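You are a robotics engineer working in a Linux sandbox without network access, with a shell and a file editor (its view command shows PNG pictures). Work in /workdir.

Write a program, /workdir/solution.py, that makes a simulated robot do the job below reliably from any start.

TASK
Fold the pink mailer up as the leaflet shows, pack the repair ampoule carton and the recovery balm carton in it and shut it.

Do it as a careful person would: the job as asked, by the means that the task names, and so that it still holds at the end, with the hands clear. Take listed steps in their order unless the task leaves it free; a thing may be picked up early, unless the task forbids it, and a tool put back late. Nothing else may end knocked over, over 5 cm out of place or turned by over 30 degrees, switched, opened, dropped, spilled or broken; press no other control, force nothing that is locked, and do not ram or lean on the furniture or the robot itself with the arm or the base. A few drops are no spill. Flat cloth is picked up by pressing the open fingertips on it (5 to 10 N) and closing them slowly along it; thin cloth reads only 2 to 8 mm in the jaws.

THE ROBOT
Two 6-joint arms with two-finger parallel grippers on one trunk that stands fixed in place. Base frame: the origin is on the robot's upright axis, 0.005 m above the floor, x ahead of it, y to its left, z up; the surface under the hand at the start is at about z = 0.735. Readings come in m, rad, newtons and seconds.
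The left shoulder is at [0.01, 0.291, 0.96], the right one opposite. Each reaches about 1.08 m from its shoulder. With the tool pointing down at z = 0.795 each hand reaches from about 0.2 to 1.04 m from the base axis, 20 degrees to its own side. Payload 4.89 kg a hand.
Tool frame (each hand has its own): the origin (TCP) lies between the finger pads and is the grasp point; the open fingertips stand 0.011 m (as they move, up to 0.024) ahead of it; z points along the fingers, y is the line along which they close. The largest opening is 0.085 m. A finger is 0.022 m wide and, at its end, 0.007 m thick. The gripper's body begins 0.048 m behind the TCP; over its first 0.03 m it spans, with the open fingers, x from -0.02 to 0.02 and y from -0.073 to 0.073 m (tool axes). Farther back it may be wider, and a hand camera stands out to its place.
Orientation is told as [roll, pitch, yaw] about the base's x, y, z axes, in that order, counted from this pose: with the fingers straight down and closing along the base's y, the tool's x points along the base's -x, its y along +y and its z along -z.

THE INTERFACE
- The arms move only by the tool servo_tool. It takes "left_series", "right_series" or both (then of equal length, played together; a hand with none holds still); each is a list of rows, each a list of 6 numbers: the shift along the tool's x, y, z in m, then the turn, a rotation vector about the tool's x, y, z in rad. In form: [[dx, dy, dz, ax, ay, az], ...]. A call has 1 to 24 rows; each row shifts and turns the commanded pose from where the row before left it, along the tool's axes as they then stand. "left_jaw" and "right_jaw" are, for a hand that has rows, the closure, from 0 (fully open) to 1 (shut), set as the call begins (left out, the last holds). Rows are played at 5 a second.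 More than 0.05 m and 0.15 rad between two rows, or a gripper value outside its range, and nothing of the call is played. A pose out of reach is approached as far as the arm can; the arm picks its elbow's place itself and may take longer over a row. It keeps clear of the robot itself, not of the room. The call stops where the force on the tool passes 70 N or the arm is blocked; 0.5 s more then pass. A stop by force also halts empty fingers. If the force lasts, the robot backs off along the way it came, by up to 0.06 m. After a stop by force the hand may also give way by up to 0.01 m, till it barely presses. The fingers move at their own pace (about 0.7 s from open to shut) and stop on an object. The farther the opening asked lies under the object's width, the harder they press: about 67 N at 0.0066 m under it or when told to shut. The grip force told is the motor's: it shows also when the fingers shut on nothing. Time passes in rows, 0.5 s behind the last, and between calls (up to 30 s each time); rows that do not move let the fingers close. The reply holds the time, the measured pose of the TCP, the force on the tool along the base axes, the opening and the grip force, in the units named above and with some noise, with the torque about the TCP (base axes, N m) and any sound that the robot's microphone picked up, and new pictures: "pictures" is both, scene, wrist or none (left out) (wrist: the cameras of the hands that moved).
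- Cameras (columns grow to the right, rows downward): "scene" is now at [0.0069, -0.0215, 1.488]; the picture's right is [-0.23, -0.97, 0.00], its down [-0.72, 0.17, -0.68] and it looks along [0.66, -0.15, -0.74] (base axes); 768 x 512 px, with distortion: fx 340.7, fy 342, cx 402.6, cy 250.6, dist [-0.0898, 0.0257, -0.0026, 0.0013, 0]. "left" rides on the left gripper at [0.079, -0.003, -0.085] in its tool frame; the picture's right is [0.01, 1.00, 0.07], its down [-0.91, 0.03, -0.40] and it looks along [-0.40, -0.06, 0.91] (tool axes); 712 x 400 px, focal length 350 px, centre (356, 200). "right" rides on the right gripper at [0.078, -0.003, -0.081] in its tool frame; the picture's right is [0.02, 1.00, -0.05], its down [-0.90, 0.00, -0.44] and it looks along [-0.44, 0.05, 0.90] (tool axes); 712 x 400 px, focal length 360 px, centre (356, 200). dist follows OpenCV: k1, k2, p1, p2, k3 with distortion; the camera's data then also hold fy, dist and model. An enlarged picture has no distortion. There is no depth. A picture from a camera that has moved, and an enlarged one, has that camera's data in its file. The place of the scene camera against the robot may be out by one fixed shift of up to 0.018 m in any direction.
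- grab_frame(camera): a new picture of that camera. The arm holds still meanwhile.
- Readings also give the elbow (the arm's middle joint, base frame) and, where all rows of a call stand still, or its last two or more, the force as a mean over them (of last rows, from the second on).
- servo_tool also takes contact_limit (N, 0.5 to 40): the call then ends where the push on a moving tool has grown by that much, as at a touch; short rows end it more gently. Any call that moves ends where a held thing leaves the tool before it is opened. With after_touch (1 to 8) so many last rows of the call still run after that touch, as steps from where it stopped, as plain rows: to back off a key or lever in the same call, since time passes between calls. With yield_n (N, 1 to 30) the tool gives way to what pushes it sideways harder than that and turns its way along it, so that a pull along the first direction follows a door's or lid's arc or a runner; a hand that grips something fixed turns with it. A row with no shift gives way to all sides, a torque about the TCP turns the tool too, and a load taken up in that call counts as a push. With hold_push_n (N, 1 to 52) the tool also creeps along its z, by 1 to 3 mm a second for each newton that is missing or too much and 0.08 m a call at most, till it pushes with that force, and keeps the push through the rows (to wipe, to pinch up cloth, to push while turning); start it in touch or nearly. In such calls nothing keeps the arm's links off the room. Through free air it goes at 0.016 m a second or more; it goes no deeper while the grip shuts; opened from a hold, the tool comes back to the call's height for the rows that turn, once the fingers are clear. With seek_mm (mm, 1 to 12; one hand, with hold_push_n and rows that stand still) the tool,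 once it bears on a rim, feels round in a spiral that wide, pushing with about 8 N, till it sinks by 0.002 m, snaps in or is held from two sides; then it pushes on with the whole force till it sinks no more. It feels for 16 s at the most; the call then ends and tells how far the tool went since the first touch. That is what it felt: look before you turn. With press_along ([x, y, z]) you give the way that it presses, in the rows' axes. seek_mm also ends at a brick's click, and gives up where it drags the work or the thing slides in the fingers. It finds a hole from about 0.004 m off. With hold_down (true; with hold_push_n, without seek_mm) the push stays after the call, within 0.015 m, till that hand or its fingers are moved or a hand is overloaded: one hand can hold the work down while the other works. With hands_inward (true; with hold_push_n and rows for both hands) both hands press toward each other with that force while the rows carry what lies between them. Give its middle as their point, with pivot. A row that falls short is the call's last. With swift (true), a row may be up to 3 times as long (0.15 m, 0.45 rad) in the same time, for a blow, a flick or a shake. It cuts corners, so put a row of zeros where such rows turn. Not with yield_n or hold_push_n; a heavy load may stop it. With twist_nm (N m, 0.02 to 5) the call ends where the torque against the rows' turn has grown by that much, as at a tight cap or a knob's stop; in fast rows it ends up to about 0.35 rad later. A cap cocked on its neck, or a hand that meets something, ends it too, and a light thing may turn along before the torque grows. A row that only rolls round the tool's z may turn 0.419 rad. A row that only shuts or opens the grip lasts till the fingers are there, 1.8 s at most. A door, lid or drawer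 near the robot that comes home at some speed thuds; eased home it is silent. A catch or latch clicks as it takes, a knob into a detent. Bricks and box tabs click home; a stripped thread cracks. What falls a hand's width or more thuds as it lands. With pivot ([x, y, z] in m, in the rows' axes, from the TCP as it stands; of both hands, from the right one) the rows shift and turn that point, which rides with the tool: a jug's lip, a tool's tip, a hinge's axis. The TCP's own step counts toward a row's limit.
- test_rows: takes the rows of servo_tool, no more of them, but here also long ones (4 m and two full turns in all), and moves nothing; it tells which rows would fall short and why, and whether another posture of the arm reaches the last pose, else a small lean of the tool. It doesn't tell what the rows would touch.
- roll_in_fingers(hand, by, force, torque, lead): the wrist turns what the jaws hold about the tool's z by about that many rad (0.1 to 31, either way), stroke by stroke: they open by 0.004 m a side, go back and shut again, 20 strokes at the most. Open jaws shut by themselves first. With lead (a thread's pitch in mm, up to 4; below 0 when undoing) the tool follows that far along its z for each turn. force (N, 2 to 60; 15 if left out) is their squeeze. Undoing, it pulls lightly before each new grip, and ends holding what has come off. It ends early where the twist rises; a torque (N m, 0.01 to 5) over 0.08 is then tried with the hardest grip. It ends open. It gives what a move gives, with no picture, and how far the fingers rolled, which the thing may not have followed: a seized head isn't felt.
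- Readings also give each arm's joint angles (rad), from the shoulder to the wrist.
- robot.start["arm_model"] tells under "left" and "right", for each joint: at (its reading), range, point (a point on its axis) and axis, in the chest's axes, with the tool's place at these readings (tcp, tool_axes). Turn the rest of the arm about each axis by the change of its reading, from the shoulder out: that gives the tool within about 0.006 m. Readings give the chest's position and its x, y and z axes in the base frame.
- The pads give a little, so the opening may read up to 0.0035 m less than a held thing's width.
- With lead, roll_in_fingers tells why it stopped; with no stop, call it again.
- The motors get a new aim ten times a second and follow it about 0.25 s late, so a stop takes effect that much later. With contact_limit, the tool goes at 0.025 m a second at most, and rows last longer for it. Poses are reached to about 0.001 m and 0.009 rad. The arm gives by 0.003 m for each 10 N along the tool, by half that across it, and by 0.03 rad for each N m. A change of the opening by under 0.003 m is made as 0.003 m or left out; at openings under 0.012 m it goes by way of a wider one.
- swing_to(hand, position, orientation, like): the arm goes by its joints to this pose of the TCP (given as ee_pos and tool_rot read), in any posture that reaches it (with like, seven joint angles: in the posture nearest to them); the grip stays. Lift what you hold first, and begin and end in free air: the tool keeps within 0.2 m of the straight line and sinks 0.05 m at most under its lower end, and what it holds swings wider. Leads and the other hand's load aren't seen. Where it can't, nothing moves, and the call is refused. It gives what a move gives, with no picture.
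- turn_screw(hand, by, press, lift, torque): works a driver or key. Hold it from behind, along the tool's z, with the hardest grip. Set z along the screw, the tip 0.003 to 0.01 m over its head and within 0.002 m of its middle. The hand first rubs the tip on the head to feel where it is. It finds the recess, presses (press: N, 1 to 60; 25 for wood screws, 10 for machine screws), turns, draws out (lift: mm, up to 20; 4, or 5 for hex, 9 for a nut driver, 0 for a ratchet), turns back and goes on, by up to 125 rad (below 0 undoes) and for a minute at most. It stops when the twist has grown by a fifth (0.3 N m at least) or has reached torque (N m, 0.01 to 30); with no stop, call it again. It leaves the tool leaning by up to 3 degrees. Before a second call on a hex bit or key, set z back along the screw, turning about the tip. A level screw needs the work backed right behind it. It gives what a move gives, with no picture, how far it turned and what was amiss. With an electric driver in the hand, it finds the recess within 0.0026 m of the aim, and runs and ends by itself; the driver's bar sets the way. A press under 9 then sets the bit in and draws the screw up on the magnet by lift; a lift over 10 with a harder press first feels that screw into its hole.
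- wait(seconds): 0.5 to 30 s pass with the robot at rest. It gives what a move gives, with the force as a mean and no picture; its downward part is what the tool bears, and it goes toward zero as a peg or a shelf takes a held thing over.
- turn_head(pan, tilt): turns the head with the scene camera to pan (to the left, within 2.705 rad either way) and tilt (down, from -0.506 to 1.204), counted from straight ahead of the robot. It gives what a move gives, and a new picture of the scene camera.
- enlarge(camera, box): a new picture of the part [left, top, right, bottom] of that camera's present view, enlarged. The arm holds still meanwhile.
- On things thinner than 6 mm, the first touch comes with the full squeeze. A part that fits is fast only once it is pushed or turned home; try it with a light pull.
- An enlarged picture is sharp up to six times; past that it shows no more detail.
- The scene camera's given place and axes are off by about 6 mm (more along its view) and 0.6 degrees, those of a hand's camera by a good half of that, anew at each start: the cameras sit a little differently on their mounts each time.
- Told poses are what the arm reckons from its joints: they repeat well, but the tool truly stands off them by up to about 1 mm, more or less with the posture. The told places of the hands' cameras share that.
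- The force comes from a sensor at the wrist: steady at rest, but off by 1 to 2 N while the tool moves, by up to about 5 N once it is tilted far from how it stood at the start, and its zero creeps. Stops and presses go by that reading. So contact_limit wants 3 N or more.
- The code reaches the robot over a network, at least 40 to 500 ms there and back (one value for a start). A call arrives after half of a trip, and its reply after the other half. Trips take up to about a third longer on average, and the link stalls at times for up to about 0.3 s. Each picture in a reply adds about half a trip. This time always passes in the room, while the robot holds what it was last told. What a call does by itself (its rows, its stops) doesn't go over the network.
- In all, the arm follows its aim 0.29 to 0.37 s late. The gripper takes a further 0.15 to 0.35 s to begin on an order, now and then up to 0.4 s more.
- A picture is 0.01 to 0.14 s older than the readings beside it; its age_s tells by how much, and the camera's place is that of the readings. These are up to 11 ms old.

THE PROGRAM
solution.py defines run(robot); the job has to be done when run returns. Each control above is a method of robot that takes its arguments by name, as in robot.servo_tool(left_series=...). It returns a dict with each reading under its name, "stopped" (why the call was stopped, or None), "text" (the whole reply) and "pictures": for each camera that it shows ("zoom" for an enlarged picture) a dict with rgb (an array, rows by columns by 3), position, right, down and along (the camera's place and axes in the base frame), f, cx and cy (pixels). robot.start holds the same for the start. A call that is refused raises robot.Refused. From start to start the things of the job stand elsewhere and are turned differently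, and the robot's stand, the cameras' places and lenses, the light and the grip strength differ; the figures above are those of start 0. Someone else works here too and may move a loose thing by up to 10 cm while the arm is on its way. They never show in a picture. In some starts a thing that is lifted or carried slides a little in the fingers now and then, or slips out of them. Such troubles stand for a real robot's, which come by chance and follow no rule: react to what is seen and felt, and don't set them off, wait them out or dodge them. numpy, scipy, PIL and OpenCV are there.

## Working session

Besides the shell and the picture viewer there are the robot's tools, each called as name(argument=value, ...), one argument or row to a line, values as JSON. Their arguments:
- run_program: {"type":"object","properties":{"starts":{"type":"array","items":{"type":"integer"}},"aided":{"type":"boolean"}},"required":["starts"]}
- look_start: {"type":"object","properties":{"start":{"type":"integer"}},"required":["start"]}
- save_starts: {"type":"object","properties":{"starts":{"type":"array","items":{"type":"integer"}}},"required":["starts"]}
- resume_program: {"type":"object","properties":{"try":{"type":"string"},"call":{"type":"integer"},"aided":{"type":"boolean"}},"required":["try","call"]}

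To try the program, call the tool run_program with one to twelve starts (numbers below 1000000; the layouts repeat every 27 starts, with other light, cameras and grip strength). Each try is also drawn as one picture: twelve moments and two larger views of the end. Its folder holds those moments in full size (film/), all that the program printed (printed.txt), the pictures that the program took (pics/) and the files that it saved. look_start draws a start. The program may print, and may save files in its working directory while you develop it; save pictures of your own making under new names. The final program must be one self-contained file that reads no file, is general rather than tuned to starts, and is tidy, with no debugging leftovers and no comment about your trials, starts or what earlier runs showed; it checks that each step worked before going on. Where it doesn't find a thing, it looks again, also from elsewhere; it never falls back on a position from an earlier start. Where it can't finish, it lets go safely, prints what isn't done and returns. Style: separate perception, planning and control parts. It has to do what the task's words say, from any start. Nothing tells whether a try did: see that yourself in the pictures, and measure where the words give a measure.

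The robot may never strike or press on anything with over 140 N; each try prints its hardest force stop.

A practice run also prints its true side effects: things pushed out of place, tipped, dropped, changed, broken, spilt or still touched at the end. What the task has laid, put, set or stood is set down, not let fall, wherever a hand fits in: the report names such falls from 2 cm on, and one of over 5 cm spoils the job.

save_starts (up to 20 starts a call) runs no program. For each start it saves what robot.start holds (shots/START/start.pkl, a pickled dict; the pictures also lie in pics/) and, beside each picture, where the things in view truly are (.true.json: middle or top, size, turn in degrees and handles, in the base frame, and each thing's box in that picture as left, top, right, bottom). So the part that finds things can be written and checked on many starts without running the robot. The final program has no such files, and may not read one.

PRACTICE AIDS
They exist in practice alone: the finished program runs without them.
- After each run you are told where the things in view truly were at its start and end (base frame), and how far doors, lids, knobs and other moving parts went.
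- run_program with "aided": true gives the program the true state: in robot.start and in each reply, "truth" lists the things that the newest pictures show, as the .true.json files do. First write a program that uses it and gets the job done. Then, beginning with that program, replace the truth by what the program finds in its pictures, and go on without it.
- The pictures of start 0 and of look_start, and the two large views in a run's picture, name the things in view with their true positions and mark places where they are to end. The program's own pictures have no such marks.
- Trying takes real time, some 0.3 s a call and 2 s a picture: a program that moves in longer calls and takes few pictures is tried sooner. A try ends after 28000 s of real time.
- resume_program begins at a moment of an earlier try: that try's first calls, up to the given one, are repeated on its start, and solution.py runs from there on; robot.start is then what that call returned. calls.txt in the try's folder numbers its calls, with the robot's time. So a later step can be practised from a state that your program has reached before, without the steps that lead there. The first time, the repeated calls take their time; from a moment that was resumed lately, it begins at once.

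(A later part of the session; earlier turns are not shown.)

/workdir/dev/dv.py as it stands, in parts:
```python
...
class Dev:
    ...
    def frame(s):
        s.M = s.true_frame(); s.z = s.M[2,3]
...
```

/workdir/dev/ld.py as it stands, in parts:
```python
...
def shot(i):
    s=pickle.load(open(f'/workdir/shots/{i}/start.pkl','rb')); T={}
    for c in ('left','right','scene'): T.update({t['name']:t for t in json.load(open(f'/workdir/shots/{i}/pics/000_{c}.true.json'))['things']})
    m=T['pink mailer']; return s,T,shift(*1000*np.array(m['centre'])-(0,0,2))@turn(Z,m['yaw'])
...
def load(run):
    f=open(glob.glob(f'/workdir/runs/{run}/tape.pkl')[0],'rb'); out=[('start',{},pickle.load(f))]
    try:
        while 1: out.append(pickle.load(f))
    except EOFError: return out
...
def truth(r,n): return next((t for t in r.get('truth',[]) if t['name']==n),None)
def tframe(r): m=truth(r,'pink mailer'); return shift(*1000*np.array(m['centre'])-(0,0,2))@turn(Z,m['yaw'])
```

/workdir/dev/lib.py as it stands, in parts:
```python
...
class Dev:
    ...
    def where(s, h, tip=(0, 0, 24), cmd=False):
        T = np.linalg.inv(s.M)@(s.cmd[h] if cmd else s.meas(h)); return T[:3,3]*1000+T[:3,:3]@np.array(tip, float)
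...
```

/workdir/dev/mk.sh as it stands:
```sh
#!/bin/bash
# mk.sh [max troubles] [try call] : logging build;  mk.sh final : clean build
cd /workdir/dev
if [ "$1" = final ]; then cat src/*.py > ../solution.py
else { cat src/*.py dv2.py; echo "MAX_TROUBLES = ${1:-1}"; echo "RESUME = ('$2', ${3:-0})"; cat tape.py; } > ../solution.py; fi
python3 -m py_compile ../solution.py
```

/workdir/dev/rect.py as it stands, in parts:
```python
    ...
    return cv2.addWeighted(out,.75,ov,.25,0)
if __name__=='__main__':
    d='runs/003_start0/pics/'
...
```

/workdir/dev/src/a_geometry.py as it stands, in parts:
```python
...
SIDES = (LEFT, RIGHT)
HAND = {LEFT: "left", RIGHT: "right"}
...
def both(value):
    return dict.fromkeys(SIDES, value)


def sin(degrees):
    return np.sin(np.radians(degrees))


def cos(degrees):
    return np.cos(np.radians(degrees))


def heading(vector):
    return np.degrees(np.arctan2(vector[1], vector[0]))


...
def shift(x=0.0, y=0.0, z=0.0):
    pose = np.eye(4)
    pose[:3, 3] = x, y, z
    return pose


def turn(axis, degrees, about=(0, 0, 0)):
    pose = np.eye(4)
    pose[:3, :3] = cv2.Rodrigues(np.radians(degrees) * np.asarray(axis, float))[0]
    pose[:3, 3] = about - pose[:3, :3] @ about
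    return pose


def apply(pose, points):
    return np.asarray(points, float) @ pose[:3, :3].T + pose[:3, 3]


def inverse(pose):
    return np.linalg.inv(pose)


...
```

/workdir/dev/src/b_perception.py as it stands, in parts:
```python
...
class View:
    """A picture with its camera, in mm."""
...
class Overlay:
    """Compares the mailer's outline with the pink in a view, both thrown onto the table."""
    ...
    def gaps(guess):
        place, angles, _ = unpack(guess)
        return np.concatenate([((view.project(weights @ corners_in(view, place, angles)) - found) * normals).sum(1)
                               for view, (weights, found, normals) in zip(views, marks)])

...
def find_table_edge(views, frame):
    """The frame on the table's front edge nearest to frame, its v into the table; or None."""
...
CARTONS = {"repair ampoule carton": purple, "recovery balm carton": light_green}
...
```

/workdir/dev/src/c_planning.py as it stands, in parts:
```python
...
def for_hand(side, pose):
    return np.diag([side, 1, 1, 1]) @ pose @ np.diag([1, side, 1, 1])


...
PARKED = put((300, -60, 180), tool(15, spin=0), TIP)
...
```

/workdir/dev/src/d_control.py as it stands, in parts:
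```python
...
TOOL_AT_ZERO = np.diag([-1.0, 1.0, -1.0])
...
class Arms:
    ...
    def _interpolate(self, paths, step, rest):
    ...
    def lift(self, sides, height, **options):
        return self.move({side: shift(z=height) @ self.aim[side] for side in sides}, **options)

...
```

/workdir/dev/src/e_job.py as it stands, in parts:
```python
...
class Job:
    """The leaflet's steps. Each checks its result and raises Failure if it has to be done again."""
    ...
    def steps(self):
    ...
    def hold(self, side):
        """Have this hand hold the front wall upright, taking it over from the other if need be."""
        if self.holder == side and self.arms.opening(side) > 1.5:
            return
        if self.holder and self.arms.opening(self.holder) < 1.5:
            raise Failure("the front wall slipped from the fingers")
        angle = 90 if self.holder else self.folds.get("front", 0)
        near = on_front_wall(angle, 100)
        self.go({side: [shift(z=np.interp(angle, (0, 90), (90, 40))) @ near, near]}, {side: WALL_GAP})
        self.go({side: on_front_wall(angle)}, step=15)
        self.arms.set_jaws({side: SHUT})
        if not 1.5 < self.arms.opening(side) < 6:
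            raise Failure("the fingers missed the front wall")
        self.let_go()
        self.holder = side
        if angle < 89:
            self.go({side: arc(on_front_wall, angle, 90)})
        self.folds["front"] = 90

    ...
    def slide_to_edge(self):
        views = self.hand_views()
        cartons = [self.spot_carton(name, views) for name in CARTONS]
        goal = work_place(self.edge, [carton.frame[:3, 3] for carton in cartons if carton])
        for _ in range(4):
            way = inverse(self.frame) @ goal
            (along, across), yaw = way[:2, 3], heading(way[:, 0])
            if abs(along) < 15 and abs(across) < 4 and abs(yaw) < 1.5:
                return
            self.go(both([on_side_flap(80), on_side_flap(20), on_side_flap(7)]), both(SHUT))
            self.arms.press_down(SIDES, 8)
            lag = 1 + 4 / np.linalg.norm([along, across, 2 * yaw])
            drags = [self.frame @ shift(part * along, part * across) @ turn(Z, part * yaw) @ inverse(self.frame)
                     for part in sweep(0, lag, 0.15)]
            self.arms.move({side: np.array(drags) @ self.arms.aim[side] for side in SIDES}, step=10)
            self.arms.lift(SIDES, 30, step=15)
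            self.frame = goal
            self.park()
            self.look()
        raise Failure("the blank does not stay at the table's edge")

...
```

View /workdir/runs/036_start0/film.png

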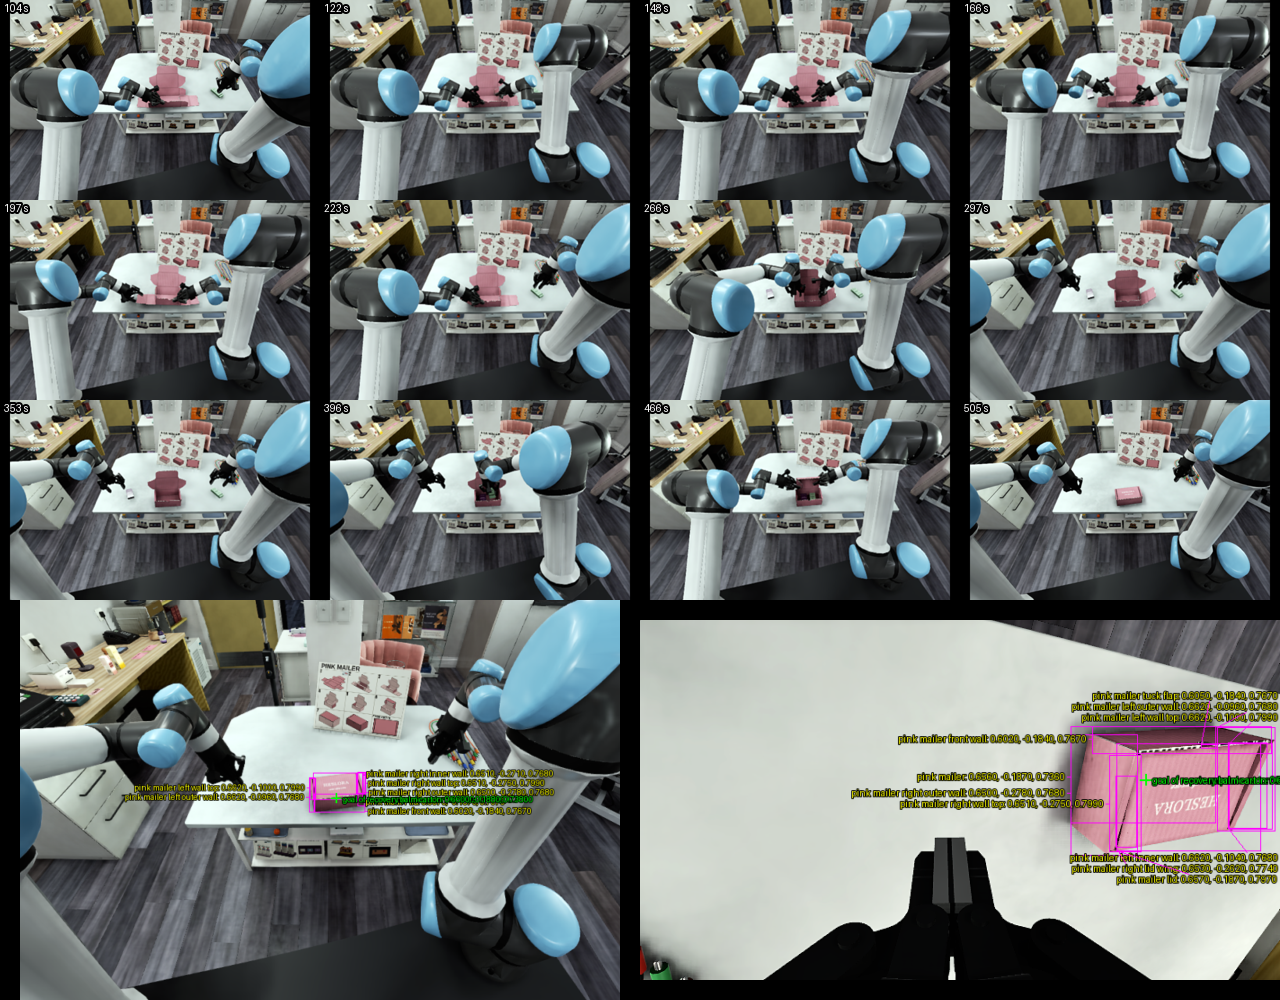

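```bash
cd /workdir/dev; cp -r src old/src_036; python3 - <<'E'
from ld import *
T=load('036_start0')
for i in (159,160,161,162,163,164,165,166,167,168,170,177,179,180,181,182,183,184,185,186,188):
    n,k,r=T[i]; h='left' if i<175 else 'right'; nm='repair ampoule carton' if i<175 else 'recovery balm carton'
    t=truth(r,nm)
    if not t or not truth(r,'pink mailer'): print(i,'none'); continue
    F=tframe(r); I=inverse(F)
    print(i,n,'c',apply(I,1000*np.array(t['centre'])),t['yaw']-truth(r,'pink mailer')['yaw'],t.get('tilt'),'tcp',apply(I,1000*np.array(r[h+'_ee_pos'])),r[h+'_width'],r[h+'_grasp_force'],t['size'] if i in (159,177) else '')
E
```

```text
Traceback (most recent call last):
  File "<stdin>", line 8, in <module>
KeyError: 'left_ee_pos'
```

```bash
cd /workdir/dev; cat > ct.py <<'E'
import sys
from ld import *
T=load(sys.argv[1]+'*')
for i in range(int(sys.argv[2]),int(sys.argv[3])+1):
    n,k,r=T[i]
    if n!='servo_tool' or not truth(r,'pink mailer'): continue
    h='left' if 'left_series' in k else 'right'; t=truth(r,'repair ampoule carton' if h=='left' else 'recovery balm carton')
    if not t: continue
    I=inverse(tframe(r)); C=shift(*1000*np.array(t['centre']))@turn(Z,t['yaw'])
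    print(i,'c',apply(I,C[:3,3]).round(),t['yaw']-truth(r,'pink mailer')['yaw'],t.get('tilt'),'tcp in c',apply(inverse(C),1000*np.array(r[h+'_ee_pos'])).round(),r[h+'_width'],r[h+'_grasp_force'],t['size'] if 'contact_limit' in k else '')
E
python3 ct.py 036 160 168; python3 ct.py 036 178 186; ./mk.sh 0
```

```text
160 c [-285.   86.   10.] 16.0 0 tcp in c [ -2. -13.  40.] 0.0705 0.0 
161 c [-285.   86.   10.] 16.0 0 tcp in c [ -2. -13.  16.] 0.0705 0.0 [0.048, 0.093, 0.018]
162 c [-286.   86.   10.] 16.0 0 tcp in c [ -1. -13.  16.] 0.0471 4.3 
163 c [-286.   86.   10.] 16.0 0 tcp in c [ -1. -13.  16.] 0.0468 24.2 
164 c [-33.  -2.  88.] 0.0 13 tcp in c [  4. -13.  16.] 0.0468 24.2 
165 c [-32.   7.  86.] 0.0 13 tcp in c [  3. -14.  16.] 0.0468 24.6 
166 c [-34.   6.  18.] 1.0 13 tcp in c [  3. -14.  16.] 0.0468 24.9 [0.048, 0.093, 0.018]
167 c [-36.   6.  13.] 1.0 0 tcp in c [  5. -14.  20.] 0.0528 0.0 
168 c [-36.   6.  13.] 1.0 0 tcp in c [  5. -16.  98.] 0.0528 0.0 
178 c [387.  49.  10.] 29.0 0 tcp in c [  1. -16.  41.] 0.0651 0.1 
179 c [387.  49.  10.] 29.0 0 tcp in c [  1. -16.  17.] 0.0651 0.0 [0.041, 0.097, 0.019]
180 c [388.  50.  10.] 29.0 0 tcp in c [ -1. -16.  17.] 0.0408 2.6 
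181 c [388.  50.  10.] 29.0 0 tcp in c [ -1. -16.  17.] 0.0405 19.1 
182 c [29.  0. 89.] 0.0 13 tcp in c [ -4. -16.  16.] 0.0405 18.7 
183 c [29.  3. 87.] -2.0 13 tcp in c [ -4. -16.  16.] 0.0405 18.5 
184 c [28.  4. 17.] -2.0 13 tcp in c [ -3. -16.  17.] 0.0405 18.4 [0.041, 0.097, 0.019]
185 c [30.  3. 13.] -1.0 0 tcp in c [ -6. -16.  21.] 0.0465 0.0 
186 c [30.  3. 13.] -1.0 0 tcp in c [ -5. -19.  98.] 0.0465 0.1 
```

run_program(
  starts=[1,2],
  aided=true,
)

```text
start 1: the program ran to its end; ended at 50 s after 25 calls; force stops 0; side effects: none; picture: runs/037_start1/film.png
truly, at the start (base frame, m): pink mailer middle [0.778, 0.111, 0.744], turned -73.0 degrees; repair ampoule carton middle [0.782, 0.454, 0.752], turned -56.0 degrees; pink mailer inside top [0.782, 0.112, 0.745], turned -73.0 degrees; recovery balm carton middle [0.91, -0.185, 0.752], turned -84.0 degrees; pink mailer left front ear middle [0.666, 0.193, 0.744], turned to -0.0 degrees (shut 90.0, open 0.0); pink mailer left inner wall middle [0.724, 0.294, 0.744], turned to 0.0 degrees (shut 90.0, open 0.0); pink mailer left wall top middle [0.734, 0.262, 0.744], turned to 0.0 degrees (shut 90.0, open 0.0); pink mailer left outer wall middle [0.744, 0.228, 0.744], turned to -0.0 degrees (shut 90.0, open 0.0); pink mailer front wall middle [0.697, 0.086, 0.744], turned to 0.0 degrees (shut 90.0, open 0.0)
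truly, at the end (base frame, m): pink mailer middle [0.719, 0.055, 0.744], turned -77.0 degrees; repair ampoule carton middle [0.782, 0.454, 0.752], turned -56.0 degrees; pink mailer inside top [0.723, 0.056, 0.745], turned -77.0 degrees; recovery balm carton middle [0.91, -0.185, 0.752], turned -84.0 degrees; pink mailer left front ear middle [0.612, 0.145, 0.744], turned to 0.0 degrees (shut 90.0, open 0.0); pink mailer front wall middle [0.636, 0.036, 0.744], turned to 0.0 degrees (shut 90.0, open 0.0); pink mailer right lid wing middle [0.907, -0.008, 0.744], turned to 0.0 degrees (shut 90.0, open 0.0); pink mailer right back ear middle [0.825, -0.035, 0.744], turned to 0.0 degrees (shut 90.0, open 0.0); pink mailer left outer wall middle [0.692, 0.174, 0.744], turned to -0.0 degrees (shut 90.0, open 0.0); pink mailer right inner wall middle [0.761, -0.132, 0.744], turned to 0.0 degrees (shut 90.0, open 0.0); pink mailer right wall top middle [0.754, -0.099, 0.744], turned to 0.1 degrees (shut 90.0, open 0.0); pink mailer left wall top middle [0.684, 0.208, 0.744], turned to 0.1 degrees (shut 90.0, open 0.0); pink mailer right outer wall middle [0.746, -0.065, 0.744], turned to -0.0 degrees (shut 90.0, open 0.0); pink mailer right front ear middle [0.661, -0.072, 0.744], turned to 0.0 degrees (shut 90.0, open 0.0); pink mailer left inner wall middle [0.676, 0.242, 0.744], turned to -0.0 degrees (shut 90.0, open 0.0); pink mailer lid middle [0.884, 0.092, 0.744], turned to 0.0 degrees (shut 90.0, open 0.0)
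truly, parts that move: pink mailer left front ear turns from 90 (shut) to 0 (open) degrees: -0 at the start, -0 to -0 on the way, 0 at the end; pink mailer left inner wall turns from 90 (shut) to 0 (open) degrees: 0 at the start, 0 to 0 on the way, -0 at the end; pink mailer left wall top turns from 90 (shut) to 0 (open) degrees: 0 at the start, 0 to 0.1 on the way, 0.1 at the end; pink mailer left outer wall turns from 90 (shut) to 0 (open) degrees: -0 at the start, -0 to -0 on the way, -0 at the end; pink mailer front wall turns from 90 (shut) to 0 (open) degrees: 0 at the start, 0 to 0 on the way, 0 at the end; pink mailer right wall top turns from 90 (shut) to 0 (open) degrees: 0 at the start, 0 to 0.1 on the way, 0.1 at the end; pink mailer right outer wall turns from 90 (shut) to 0 (open) degrees: -0 at the start, -0 to -0 on the way, -0 at the end; pink mailer right inner wall turns from 90 (shut) to 0 (open) degrees: 0 at the start, 0 to 0 on the way, 0 at the end
25 raise_back_wall right hand out of reach: row 12 (row 12: joint 3 at its end; short by 0.013 m and 0.07 rad)
Trouble trying to raise the back wall: the right hand cannot reach its place
at call 25

start 2: the program ran to its end; ended at 106 s after 51 calls; force stops 0; side effects: none; picture: runs/037_start2/film.png
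truly, at the start (base frame, m): pink mailer middle [0.715, -0.109, 0.75], turned -99.0 degrees; repair ampoule carton middle [0.79, 0.272, 0.758], turned -100.0 degrees; pink mailer inside top [0.719, -0.11, 0.752], turned -99.0 degrees; recovery balm carton middle [0.767, -0.42, 0.758], turned -106.0 degrees; pink mailer right inner wall middle [0.685, -0.298, 0.75], turned to 0.0 degrees (shut 90.0, open 0.0); pink mailer right wall top middle [0.69, -0.264, 0.75], turned to 0.0 degrees (shut 90.0, open 0.0); pink mailer right front ear middle [0.614, -0.206, 0.75], turned to -0.0 degrees (shut 90.0, open 0.0); pink mailer left front ear middle [0.649, 0.014, 0.75], turned to -0.0 degrees (shut 90.0, open 0.0); pink mailer left inner wall middle [0.745, 0.08, 0.75], turned to 0.0 degrees (shut 90.0, open 0.0); pink mailer right outer wall middle [0.696, -0.23, 0.75], turned to -0.0 degrees (shut 90.0, open 0.0); pink mailer left wall top middle [0.739, 0.047, 0.75], turned to 0.0 degrees (shut 90.0, open 0.0); pink mailer left outer wall middle [0.734, 0.012, 0.75], turned to -0.0 degrees (shut 90.0, open 0.0); pink mailer front wall middle [0.631, -0.096, 0.75], turned to 0.0 degrees (shut 90.0, open 0.0); pink mailer right back ear middle [0.781, -0.232, 0.75], turned to 0.0 degrees (shut 90.0, open 0.0); pink mailer left back ear middle [0.815, -0.012, 0.75], turned to 0.0 degrees (shut 90.0, open 0.0); blue plug middle [0.796, -0.555, 0.756], turned -77.0 degrees
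truly, at the end (base frame, m): pink mailer middle [0.629, 0.002, 0.75], turned -94.0 degrees; repair ampoule carton middle [0.79, 0.272, 0.758], turned -100.0 degrees; pink mailer inside top [0.633, 0.002, 0.752], turned -94.0 degrees; recovery balm carton middle [0.767, -0.42, 0.758], turned -106.0 degrees; pink mailer left front ear middle [0.554, 0.119, 0.752], turned to 1.3 degrees (shut 90.0, open 0.0); pink mailer front wall middle [0.544, 0.009, 0.751], turned to 1.3 degrees (shut 90.0, open 0.0); pink mailer left outer wall middle [0.639, 0.124, 0.751], turned to 0.0 degrees (shut 90.0, open 0.0); pink mailer left wall top middle [0.642, 0.159, 0.751], turned to 0.1 degrees (shut 90.0, open 0.0); pink mailer right front ear middle [0.537, -0.102, 0.751], turned to 0.0 degrees (shut 90.0, open 0.0); pink mailer left inner wall middle [0.644, 0.193, 0.751], turned to 0.0 degrees (shut 90.0, open 0.0); pink mailer left back ear middle [0.705, 0.108, 0.778], turned to -0.6 degrees (shut 90.0, open 0.0); pink mailer back wall middle [0.697, -0.003, 0.779], turned to 64.8 degrees (shut 90.0, open 0.0); pink mailer right inner wall middle [0.614, -0.189, 0.751], turned to -0.0 degrees (shut 90.0, open 0.0); pink mailer left lid wing middle [0.739, 0.096, 0.856], turned to 0.0 degrees (shut 90.0, open 0.0); pink mailer lid middle [0.731, -0.006, 0.855], turned to 1.0 degrees (shut 90.0, open 0.0); pink mailer right wall top middle [0.617, -0.155, 0.751], turned to 0.1 degrees (shut 90.0, open 0.0)
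truly, parts that move: pink mailer right inner wall turns from 90 (shut) to 0 (open) degrees: 0 at the start, 0 to 0 on the way, -0 at the end; pink mailer right wall top turns from 90 (shut) to 0 (open) degrees: 0 at the start, 0 to 0.1 on the way, 0.1 at the end; pink mailer right front ear turns from 90 (shut) to 0 (open) degrees: -0 at the start, -0 to -0 on the way, 0 at the end; pink mailer left front ear turns from 90 (shut) to 0 (open) degrees: -0 at the start, -0 to 2 on the way, 1.3 at the end; pink mailer left inner wall turns from 90 (shut) to 0 (open) degrees: 0 at the start, 0 to 0 on the way, 0 at the end; pink mailer right outer wall turns from 90 (shut) to 0 (open) degrees: -0 at the start, -0.1 to 0.3 on the way, 0 at the end; pink mailer left wall top turns from 90 (shut) to 0 (open) degrees: 0 at the start, 0 to 0.1 on the way, 0.1 at the end; pink mailer left outer wall turns from 90 (shut) to 0 (open) degrees: -0 at the start, -0 to 0.4 on the way, 0 at the end
51 hold left hand out of reach: row 11 (row 11: joint 4 at its end; short by 0.024 m and 0.122 rad)
Trouble trying to raise the front wall: the left hand cannot reach its place
at call 51
```

```bash
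cd /workdir/dev; for r in ../runs/037*; do echo == $r; grep -E "LOOK|TROUB|!" $r/log.txt | grep -v "survey:13" | cut -c1-170; done
```

```text
== ../runs/037_start1
24 LOOK   @0,0,1 y0.5
25 se_back_wall:4 l2,2,0 w0 r2,-1,-1 w0  @0,0,1 y0.5 !right hand out of reach: row 12 (row 12: joint 3 at its end; short by 0.013 m and 0.07 rad)
25 TROUBLE the right hand cannot reach its place
== ../runs/037_start2
23 LOOK   @0,0,1 y0.1
33 LOOK   @0,0,1 y0.1
50 LOOK back:65 rwing:19  @0,-1,0 y0.2
51 hold:8 l0,0,2 w30  @0,-1,0 y0.2 !left hand out of reach: row 11 (row 11: joint 4 at its end; short by 0.024 m and 0.122 rad)
51 TROUBLE the left hand cannot reach its place
```

```bash
cd /workdir/dev && ls; python3 - <<'E'
from ld import *
s,T,F=shot(1)
for h in ('left','right'):
    m=s['arm_model'][h]
    print(h, {k:v for k,v in m.items() if k!='joints'} if isinstance(m,dict) else '')
    for j in m['joints']: print('  ',j)
for run,i,h in (('037_start1',25,'right'),('037_start2',51,'left')):
    T=load(run); 
    for j in (i-2,i): print(T[j][2][h+'_joint angles'],T[j][2][h+'_ee_pos'],T[j][2][h+'_elbow'])
T=load('036_start0')
for h in ('left','right'):
    Q=np.array([r[h+'_joint angles'] for n,k,r in T if n=='servo_tool']); print(h,Q.min(0),Q.max(0))
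E
```

```text
ct.py
dv.py
dv2.py
e1.py
e2.py
e3.py
e4.py
e5.py
e6.py
f1.py
f2.py
f3.py
ld.py
lg.sh
lib.py
mk.sh
mont.py
old
r.py
rect.py
rp.py
s1.py
src
tape.py
top.py
tp.py
left {'at': [0.07295, -0.08395, 0.0, 1.82212, 1.73852, 1.57045, 0.07383], 'range': [[-2.96706, 2.96706], [-1.65806, 1.95477], [0.0, 0.0], [0.03491, 2.86234], [-1.15192, 4.76475], [-2.96706, 2.96706], [-3.05433, 3.05433]], 'point': [[0.06, 0.42, 0.0], [0.0499, 0.2824, 0.0], [0.0499, 0.2824, 0.0], [0.024, 0.4156, 0.4235], [0.4095, 0.3874, 0.3582], [0.4002, 0.2608, 0.3582], [0.5, 0.2535, 0.2582]], 'axis': [[0.0, 0.0, -1.0], [0.0729, 0.9973, 0.0], [0.0, 0.0, 0.0], [0.0729, 0.9973, 0.0], [-0.0729, -0.9973, 0.0], [0.9973, -0.0729, 0.0003], [-0.0003, 0.0003, 1.0]], 'slides': [False, False, False, False, False, False, False], 'tcp': [0.5, 0.2534, 0.1161], 'tool_axes': [[-1.0, -0.0009, -0.0003], [-0.0009, 1.0, -0.0003], [0.0003, -0.0003, -1.0]]}Traceback (most recent call last):
  File "<stdin>", line 6, in <module>
KeyError: 'joints'
```

```bash
cd /workdir/dev && python3 - <<'E'
from ld import *
s,T,F=shot(1)
print(s['arm_model']['right'])
for run,i,h in (('037_start1',25,'right'),('037_start2',51,'left')):
    T=load(run); 
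    for j in (i-2,i): print(T[j][2][h+'_joint angles'],T[j][2][h+'_ee_pos'],T[j][2][h+'_elbow'])
T=load('036_start0')
for h in ('left','right'):
    Q=np.array([r[h+'_joint angles'] for n,k,r in T if n=='servo_tool']); print(h,Q.min(0),Q.max(0))
for i in range(12):
    s,T,F=shot(i); print(i,F[:3,3].round(),round(heading(F[:,0])+90), [(np.array(T[n]['centre'][:2])*1000).round().tolist() for n in CARTONS if n in T], s['chest position'])
E
```

```text
{'at': [-0.7299, -0.30718, 0.0, 1.83888, 1.53205, 1.57167, -0.72728], 'range': [[-2.96706, 2.96706], [-1.65806, 1.95477], [0.0, 0.0], [0.03491, 2.86234], [-1.15192, 4.76475], [-2.96706, 2.96706], [-3.05433, 3.05433]], 'point': [[0.06, -0.42, 0.0], [0.152, -0.3172, 0.0], [0.152, -0.3172, 0.0], [-0.0311, -0.3291, 0.4051], [0.2608, -0.5903, 0.4204], [0.3455, -0.4956, 0.4204], [0.42, -0.5624, 0.3204]], 'axis': [[0.0, 0.0, 1.0], [0.6668, 0.7453, 0.0], [0.0, 0.0, 0.0], [0.6668, 0.7453, 0.0], [-0.6668, -0.7453, 0.0], [-0.7453, 0.6668, -0.0002], [-0.0004, -0.0008, -1.0]], 'slides': [False, False, False, False, False, False, False], 'tcp': [0.4199, -0.5625, 0.1784], 'tool_axes': [[-1.0, 0.0025, 0.0004], [0.0025, 1.0, -0.0008], [-0.0004, -0.0008, -1.0]]}
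[-0.047, 0.518, 0.0, 1.435, 1.888, 1.314, -0.278] [0.7276, -0.2553, 0.9433] [0.2711, -0.4229, 1.3291]
[-0.014, 1.47, 0.0, 0.023, 1.031, 0.606, 0.888] [0.9065, -0.0992, 0.8652] [0.4829, -0.419, 1.0029]
[-0.162, 0.204, 0.0, 1.854, 1.991, 1.321, -0.265] [0.6012, 0.3121, 0.952] [0.146, 0.427, 1.376]
[0.009, 1.087, 0.0, 2.293, 4.758, 0.586, 1.374] [0.4912, 0.0803, 0.8492] [0.4361, 0.409, 1.1579]
left [ 0.04  0.34  0.    0.86  1.72  0.44 -0.23] [0.79 1.42 0.   1.96 4.76 1.83 2.38]
right [-0.65 -0.09  0.    1.23  1.45  0.47 -0.84] [0.23 0.93 0.   2.44 3.57 1.78 2.17]
0 [ 665. -172.  734.] -9 [[768.0, 91.0], [621.0, -568.0]] [-0.0, -0.0, 0.96]
1 [778. 111. 742.] 17 [[782.0, 454.0], [910.0, -185.0]] [-0.0002, -0.0001, 0.9599]
2 [ 715. -109.  748.] -9 [[790.0, 272.0], [767.0, -420.0]] [-0.0, -0.0, 0.9602]
3 [779. 139. 744.] 42 [[829.0, 451.0], [928.0, -174.0]] [0.0002, -0.0, 0.9601]
4 [746.  50. 737.] 31 [[750.0, 353.0], [768.0, -346.0]] [-0.0001, -0.0001, 0.9598]
5 [ 737. -131.  743.] 13 [[821.0, 168.0], [684.0, -450.0]] [0.0001, -0.0001, 0.96]
6 [ 687. -269.  731.] 10 [[770.0, 78.0], [671.0, -535.0]] [-0.0, -0.0002, 0.96]
7 [713. -43. 733.] -29 [[824.0, 283.0], [730.0, -323.0]] [0.0001, -0.0, 0.9599]
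8 [702. -77. 738.] -21 [[835.0, 184.0], [660.0, -506.0]] [-0.0001, 0.0001, 0.96]
9 [ 780. -109.  744.] -24 [[922.0, 193.0], [737.0, -469.0]] [0.0, -0.0001, 0.9601]
10 [757. -15. 734.] 6 [[885.0, 300.0], [800.0, -387.0]] [-0.0001, 0.0001, 0.9601]
11 [668. 162. 748.] 39 [[653.0, 434.0], [777.0, -161.0]] [-0.0, 0.0001, 0.9599]
```

```bash
cd /workdir/dev && cat > ik.py <<'E'
from ld import *
def ik(side, P):
    """P (...,4,4) base-frame tool poses in mm -> dict of margins (standard branch)"""
    P=for_hand(side*-1*-1, P) if False else P
    M=np.diag([1,side,1,1.]); P=M@P@M   # mirror left onto right
    z=P[...,:3,2]; W=P[...,:3,3]-242*z-(60,-420,960)
    rho=np.hypot(W[...,0],W[...,1]); q0=np.arctan2(W[...,1],W[...,0])-np.arcsin(134/rho)
    f=np.stack([np.cos(q0),np.sin(q0),0*q0],-1); n=np.stack([-np.sin(q0),np.cos(q0),0*q0],-1)
    q5=np.arccos((z*n).sum(-1)); th=np.arctan2(-(z*f).sum(-1),-z[...,2])
    r=(W*f).sum(-1)-100*np.cos(th); h=W[...,2]+100*np.sin(th); d=np.hypot(r,h)
    dc=np.minimum(d,816.9); q3=np.pi-np.arccos((425**2+392**2-dc**2)/(2*425*392))
    q1=np.arctan2(r,h)-np.arccos((425**2+dc**2-392**2)/(2*425*dc)); q4=q1+q3-th
    a5=f*np.cos(th)[...,None]-Z*np.sin(th)[...,None]; x=P[...,:3,0]
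    q6=np.arctan2((np.cross(-a5,x)*z).sum(-1),-(a5*x).sum(-1))
    o=np.array([60,-420,960.]); m=np.array([1,side,1])
    wr1=(o+f*r[...,None]+7*n+Z*h[...,None])*m; elb=(o+f*(425*np.sin(q1))[...,None]+7*n+Z*(425*np.cos(q1))[...,None])*m
    return dict(q=np.stack([q0,q1,0*q0,q3,q4,q5,q6],-1),d=d,wr1=wr1,wr2=wr1+127*n*m,W=(W+o)*m,elb=elb)
def rpose(r,h):
    p=shift(*1000*np.array(r[h+'_ee_pos'])); p[:3,:3]=Rotation.from_euler('xyz',r[h+'_tool_rot']).as_matrix()@TOOL_AT_ZERO; return p
E
python3 - <<'E'
from ik import *
T=load('036_start0')
for i in (26,46,194):
    for s,h in HAND.items(): print(ik(s,rpose(T[i][2],h))['q'],T[i][2][h+'_joint angles'])
E={}
for i in range(12):
    s,Tr,F=shot(i); vs=[View(s['pictures'][c],c) for c in ('scene','left','right')]
    e=find_table_edge(vs,F); E[i]=e
    if e is None: print(i,None); continue
    I=inverse(e); o=apply(I,(0,0,0))
    print(i,'yaw',round(heading(e[:,0])+90,1),'robot u,v',o[:2].round(),'mailer v',apply(I,F[:3,3])[1].round(),[(n.split()[-2][:4] if ' ' in n else n,apply(I,1000*np.array(t['centre']))[:2].round().tolist()) for n,t in Tr.items() if 'mailer' not in n and 'centre' in t][:6])
pickle.dump(E,open('edges.pkl','wb'))
E
```

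```text
[0.77 1.07 0.   1.9  4.01 1.82 0.15] [0.773, 1.072, 0.0, 1.904, 4.007, 1.819, 0.148]
[-0.47  0.89 -0.    1.62  2.03  0.51  1.03] [-0.473, 0.894, 0.0, 1.616, 2.03, 0.513, 1.03]
[0.46 1.41 0.   1.69 4.68 0.95 1.57] [0.459, 1.414, 0.0, 1.695, 4.683, 0.955, 1.573]
[-0.57 -0.09 -0.    2.21  2.03  1.32 -0.36] [-0.569, -0.091, 0.0, 2.211, 2.032, 1.321, -0.363]
[0.37 0.87 0.   1.64 2.8  0.74 1.94] [0.372, 0.866, 0.0, 1.641, 2.801, 0.737, 1.939]
[-0.3   0.66 -0.    1.81  2.12  0.47  1.19] [-0.295, 0.658, 0.0, 1.808, 2.121, 0.469, 1.19]
0 yaw -12.5 robot u,v [ -24. -558.] mailer v 128.0 [('ampo', [-279.0, 172.0]), ('balm', [396.0, 171.0])]
1 yaw 13.0 robot u,v [ -67. -641.] mailer v 142.0 [('ampo', [-333.0, 223.0]), ('balm', [318.0, 204.0])]
2 yaw -4.5 robot u,v [ -53. -407.] mailer v 314.0 [('ampo', [-386.0, 359.0]), ('balm', [306.0, 390.0]), ('blue', [438.0, 430.0])]
3 yaw 7.5 robot u,v [  36. -633.] mailer v 157.0 [('ampo', [-303.0, 247.0]), ('balm', [330.0, 264.0])]
4 yaw 1.5 robot u,v [  30. -586.] mailer v 161.0 [('ampo', [-303.0, 173.0]), ('balm', [396.0, 173.0])]
5 yaw -12.5 robot u,v [  32. -614.] mailer v 134.0 [('ampo', [-310.0, 151.0]), ('balm', [323.0, 151.0]), ('blue', [518.0, 283.0]), ('yell', [476.0, 308.0])]
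6 yaw -14.5 robot u,v [ -88. -567.] mailer v 165.0 [('ampo', [-357.0, 158.0]), ('balm', [262.0, 216.0]), ('blue', [459.0, 288.0])]
7 yaw -3.5 robot u,v [   1. -432.] mailer v 282.0 [('ampo', [-332.0, 373.0]), ('balm', [278.0, 316.0]), ('blue', [505.0, 444.0]), ('yell', [463.0, 470.0]), ('red', [448.0, 496.0]), ('gree', [432.0, 521.0])]
8 yaw -14.0 robot u,v [  95. -566.] mailer v 134.0 [('ampo', [-285.0, 200.0]), ('balm', [426.0, 197.0]), ('blue', [589.0, 277.0]), ('yell', [605.0, 302.0]), ('red', [531.0, 327.0]), ('gree', [516.0, 352.0])]
9 yaw -9.5 robot u,v [  21. -632.] mailer v 155.0 [('ampo', [-321.0, 245.0]), ('balm', [362.0, 172.0])]
10 yaw -9.0 robot u,v [ 104. -621.] mailer v 129.0 [('ampo', [-331.0, 206.0]), ('balm', [361.0, 230.0])]
11 yaw 13.5 robot u,v [   2. -405.] mailer v 282.0 [('ampo', [-268.0, 331.0]), ('balm', [340.0, 313.0])]
```

```bash
cd /workdir/dev && cat > dry.py <<'E'
# dry run of the job with stubbed perception: collects commanded poses per step in the mailer frame
from ik import *
import inspect
class Fake:
    class Refused(Exception): pass
    def __init__(s):
        s.start=shot(0)[0]; s.rec=[]
def collect(patch=None):
    job=Job(Fake()); job.frame=np.eye(4); job.edge=shift(y=-95); A=job.arms; rec=[]; gaps=both(85.)
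    A.aim={s:for_hand(s,PARKED) for s in SIDES}
    def move(paths,jaws=None,step=45.,rest=0,**k):
        jaws=jaws or {}; gaps.update(jaws)
        tr=A._interpolate({**{s:A.aim[s] for s in SIDES},**paths},max(step,20),0)
        fr=next(f for f in inspect.stack(0)[1:] if f.function not in ('move','go','lift','set_jaws','press_down'))
        rec.append((f'{cur[0]}/{fr.function}:{fr.lineno-fr.frame.f_code.co_firstlineno}',{s:np.array(t) for s,t in tr.items()},set(paths),dict(gaps)))
        A.aim={s:t[-1] for s,t in tr.items()}; A.clicks=2; return True
    A.move=move; A.opening=lambda s:max(3,gaps[s]); A.press_down=lambda *a:A.lift(a[0],-4)
    job.look=lambda *a,**k:None; job.expect=lambda *a:None; job.slide_to_edge=lambda:None
    job.eyes.grab=lambda c:job.eyes.scene; Overlay.best_fold=lambda s,f,folds,n:folds[n]
    if patch: patch(job)
    cur=['']
    for n,st in job.steps():
        if n.startswith(('find','pack')): continue
        cur[0]=n.replace('the ',''); st()
        if 'back wall' in n: job.folds['back']=58
    return rec
def place(yaw,dist,y,v=95):
    R=turn(Z,yaw-90); p=R[:2,1]*(dist+v); p=p+R[:2,0]*(y-p[1])/R[1,0]; return shift(*p,740)@R
def check(rec,F,only=''):
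    bad={}
    for name,tr,moved,_ in rec:
        if only not in name: continue
        G=F@shift(y=-25) if name.startswith(('raise back','raise front')) else F
        for s in moved:
            k=ik(s,G@tr[s]); q=k['q']; I=inverse(G)
            low=min(np.where(apply(I,k[p])[:,1]>-140,apply(I,k[p])[:,2],999).min() for p in ('wr1','wr2','W'))
            for tag,b,v in (('far',k['d'].max()>800,k['d'].max()),('near',k['d'].min()<200,k['d'].min()),('q4',q[:,4].max()>4.65,q[:,4].max()),('q5',q[:,5].min()<.2,q[:,5].min()),('q6',abs(q[:,6]).max()>2.95,abs(q[:,6]).max()),('low',low<65,low)):
                if b: bad.setdefault((name.split('/')[0],HAND[s][0],tag),[]).append((name.split('/')[1],round(float(v),2)))
    return bad
def table(recf,ys=(-250,-150,-50,50,150)):
    R={}
    for iy,y in enumerate(ys):
      for ia,yaw in enumerate((-15,0,15)):
        for id_,dist in enumerate((530,590,650)):
            F=place(yaw,dist,y)
            for k,v in check(recf(F),F).items(): R.setdefault(k,[np.zeros((len(ys),3,3),int),set()]); R[k][0][iy,ia,id_]=1; R[k][1]|={a for a,_ in v}
    print('columns y',ys,'x yaw -15,0,15 x dist 530,590,650')
    for k,(m,w) in sorted(R.items()): print('  |  '.join(' '.join(''.join('.X'[c] for c in b) for b in a) for a in m),*k,sorted(w)[:4])
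if __name__=='__main__':
    rec=collect(); table(lambda F:rec)
E
python3 dry.py
```

```text
columns y (-250, -150, -50, 50, 150) x yaw -15,0,15 x dist 530,590,650
..X ... ...  |  ..X ... ...  |  ..X ... ...  |  ..X ... ...  |  .XX ... ... fold in left ears l far ['fold_ears:3', 'fold_ears:4']
... ... .XX  |  ... ... .XX  |  ... ... ..X  |  ... ... ..X  |  ... ... ..X fold in right ears r far ['fold_ears:3', 'fold_ears:4', 'park:6']
..X ... ..X  |  ..X ... ...  |  ..X ... ...  |  ..X ... ...  |  .XX ... ... fold lid's wings and tuck flap l far ['fold_lid_flaps:11', 'fold_lid_flaps:6', 'fold_lid_flaps:7', 'park:6']
... ... XXX  |  ... ... .XX  |  ... ... ..X  |  ... ... ..X  |  ... ... ..X fold lid's wings and tuck flap r far ['fold_lid_flaps:11', 'park:6', 'pinch_wing:3', 'pinch_wing:7']
... ..X .XX  |  ... ... ...  |  ... ... ...  |  ... ... ...  |  ... ... ... lock left inner wall l far ['lock_inner_wall:17', 'lock_inner_wall:20', 'lock_inner_wall:25', 'lock_inner_wall:27']
... ... ..X  |  ... ... ...  |  ... ... ...  |  ... ... ...  |  ... ... ... lock right inner wall r far ['lock_inner_wall:14']
... ... ..X  |  ... ... ...  |  ... ... ...  |  ... ... ...  |  ... ... ... raise back wall l far ['<lambda>:0', 'raise_back_wall:10', 'raise_back_wall:14']
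... ... ...  |  ... ... ...  |  ... ... ...  |  ... ... ...  |  ... X.. X.. raise back wall l near ['raise_back_wall:4']
... ... ...  |  ... ... ...  |  ... ... ...  |  ... ... ...  |  ... X.. ... raise back wall l q4 ['raise_back_wall:6', 'raise_back_wall:8']
... ... XXX  |  ... ... XXX  |  ... ... .XX  |  ... ... .XX  |  ... ... ..X raise back wall r far ['park:6', 'raise_back_wall:13', 'raise_back_wall:14', 'raise_back_wall:4']
... ... X..  |  ... ... ...  |  ... ... ...  |  ... ... ...  |  ... ... ... raise front wall l low ['hold:16']
... ... ...  |  ... ... ...  |  ... ... ...  |  ... X.. X..  |  ... X.. XX. raise front wall l near ['hold:8']
X.. ... ...  |  XX. XX. ...  |  XXX XXX XX.  |  XXX XXX XXX  |  XX. XXX XXX raise front wall l q4 ['hold:16', 'hold:8', 'hold:9']
... ... ...  |  ... ... ...  |  ... ... ...  |  XX. ... ...  |  XXX X.. ... raise front wall l q5 ['hold:16', 'hold:8', 'hold:9']
X.. ... ...  |  ... ... ...  |  ... ... ...  |  ... ... ...  |  ... ... ... raise left outer wall r near ['raise_outer_wall:16', 'raise_outer_wall:19']
... ... ..X  |  ... ... ...  |  ... ... ...  |  ... ... ...  |  ... ... ... raise right outer wall r far ['park:6', 'raise_outer_wall:13', 'raise_outer_wall:14', 'raise_outer_wall:15']
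.XX ..X .XX  |  ..X ... ...  |  ..X ... ...  |  ..X ... ...  |  .XX ... ... shut lid l far ['shut_lid:4', 'shut_lid:7', 'shut_lid:8', 'shut_lid:9']
... ..X XXX  |  ... ... XXX  |  ... ... .XX  |  ... ..X .XX  |  ..X ..X .XX shut lid r far ['shut_lid:4', 'shut_lid:7', 'shut_lid:9']
```

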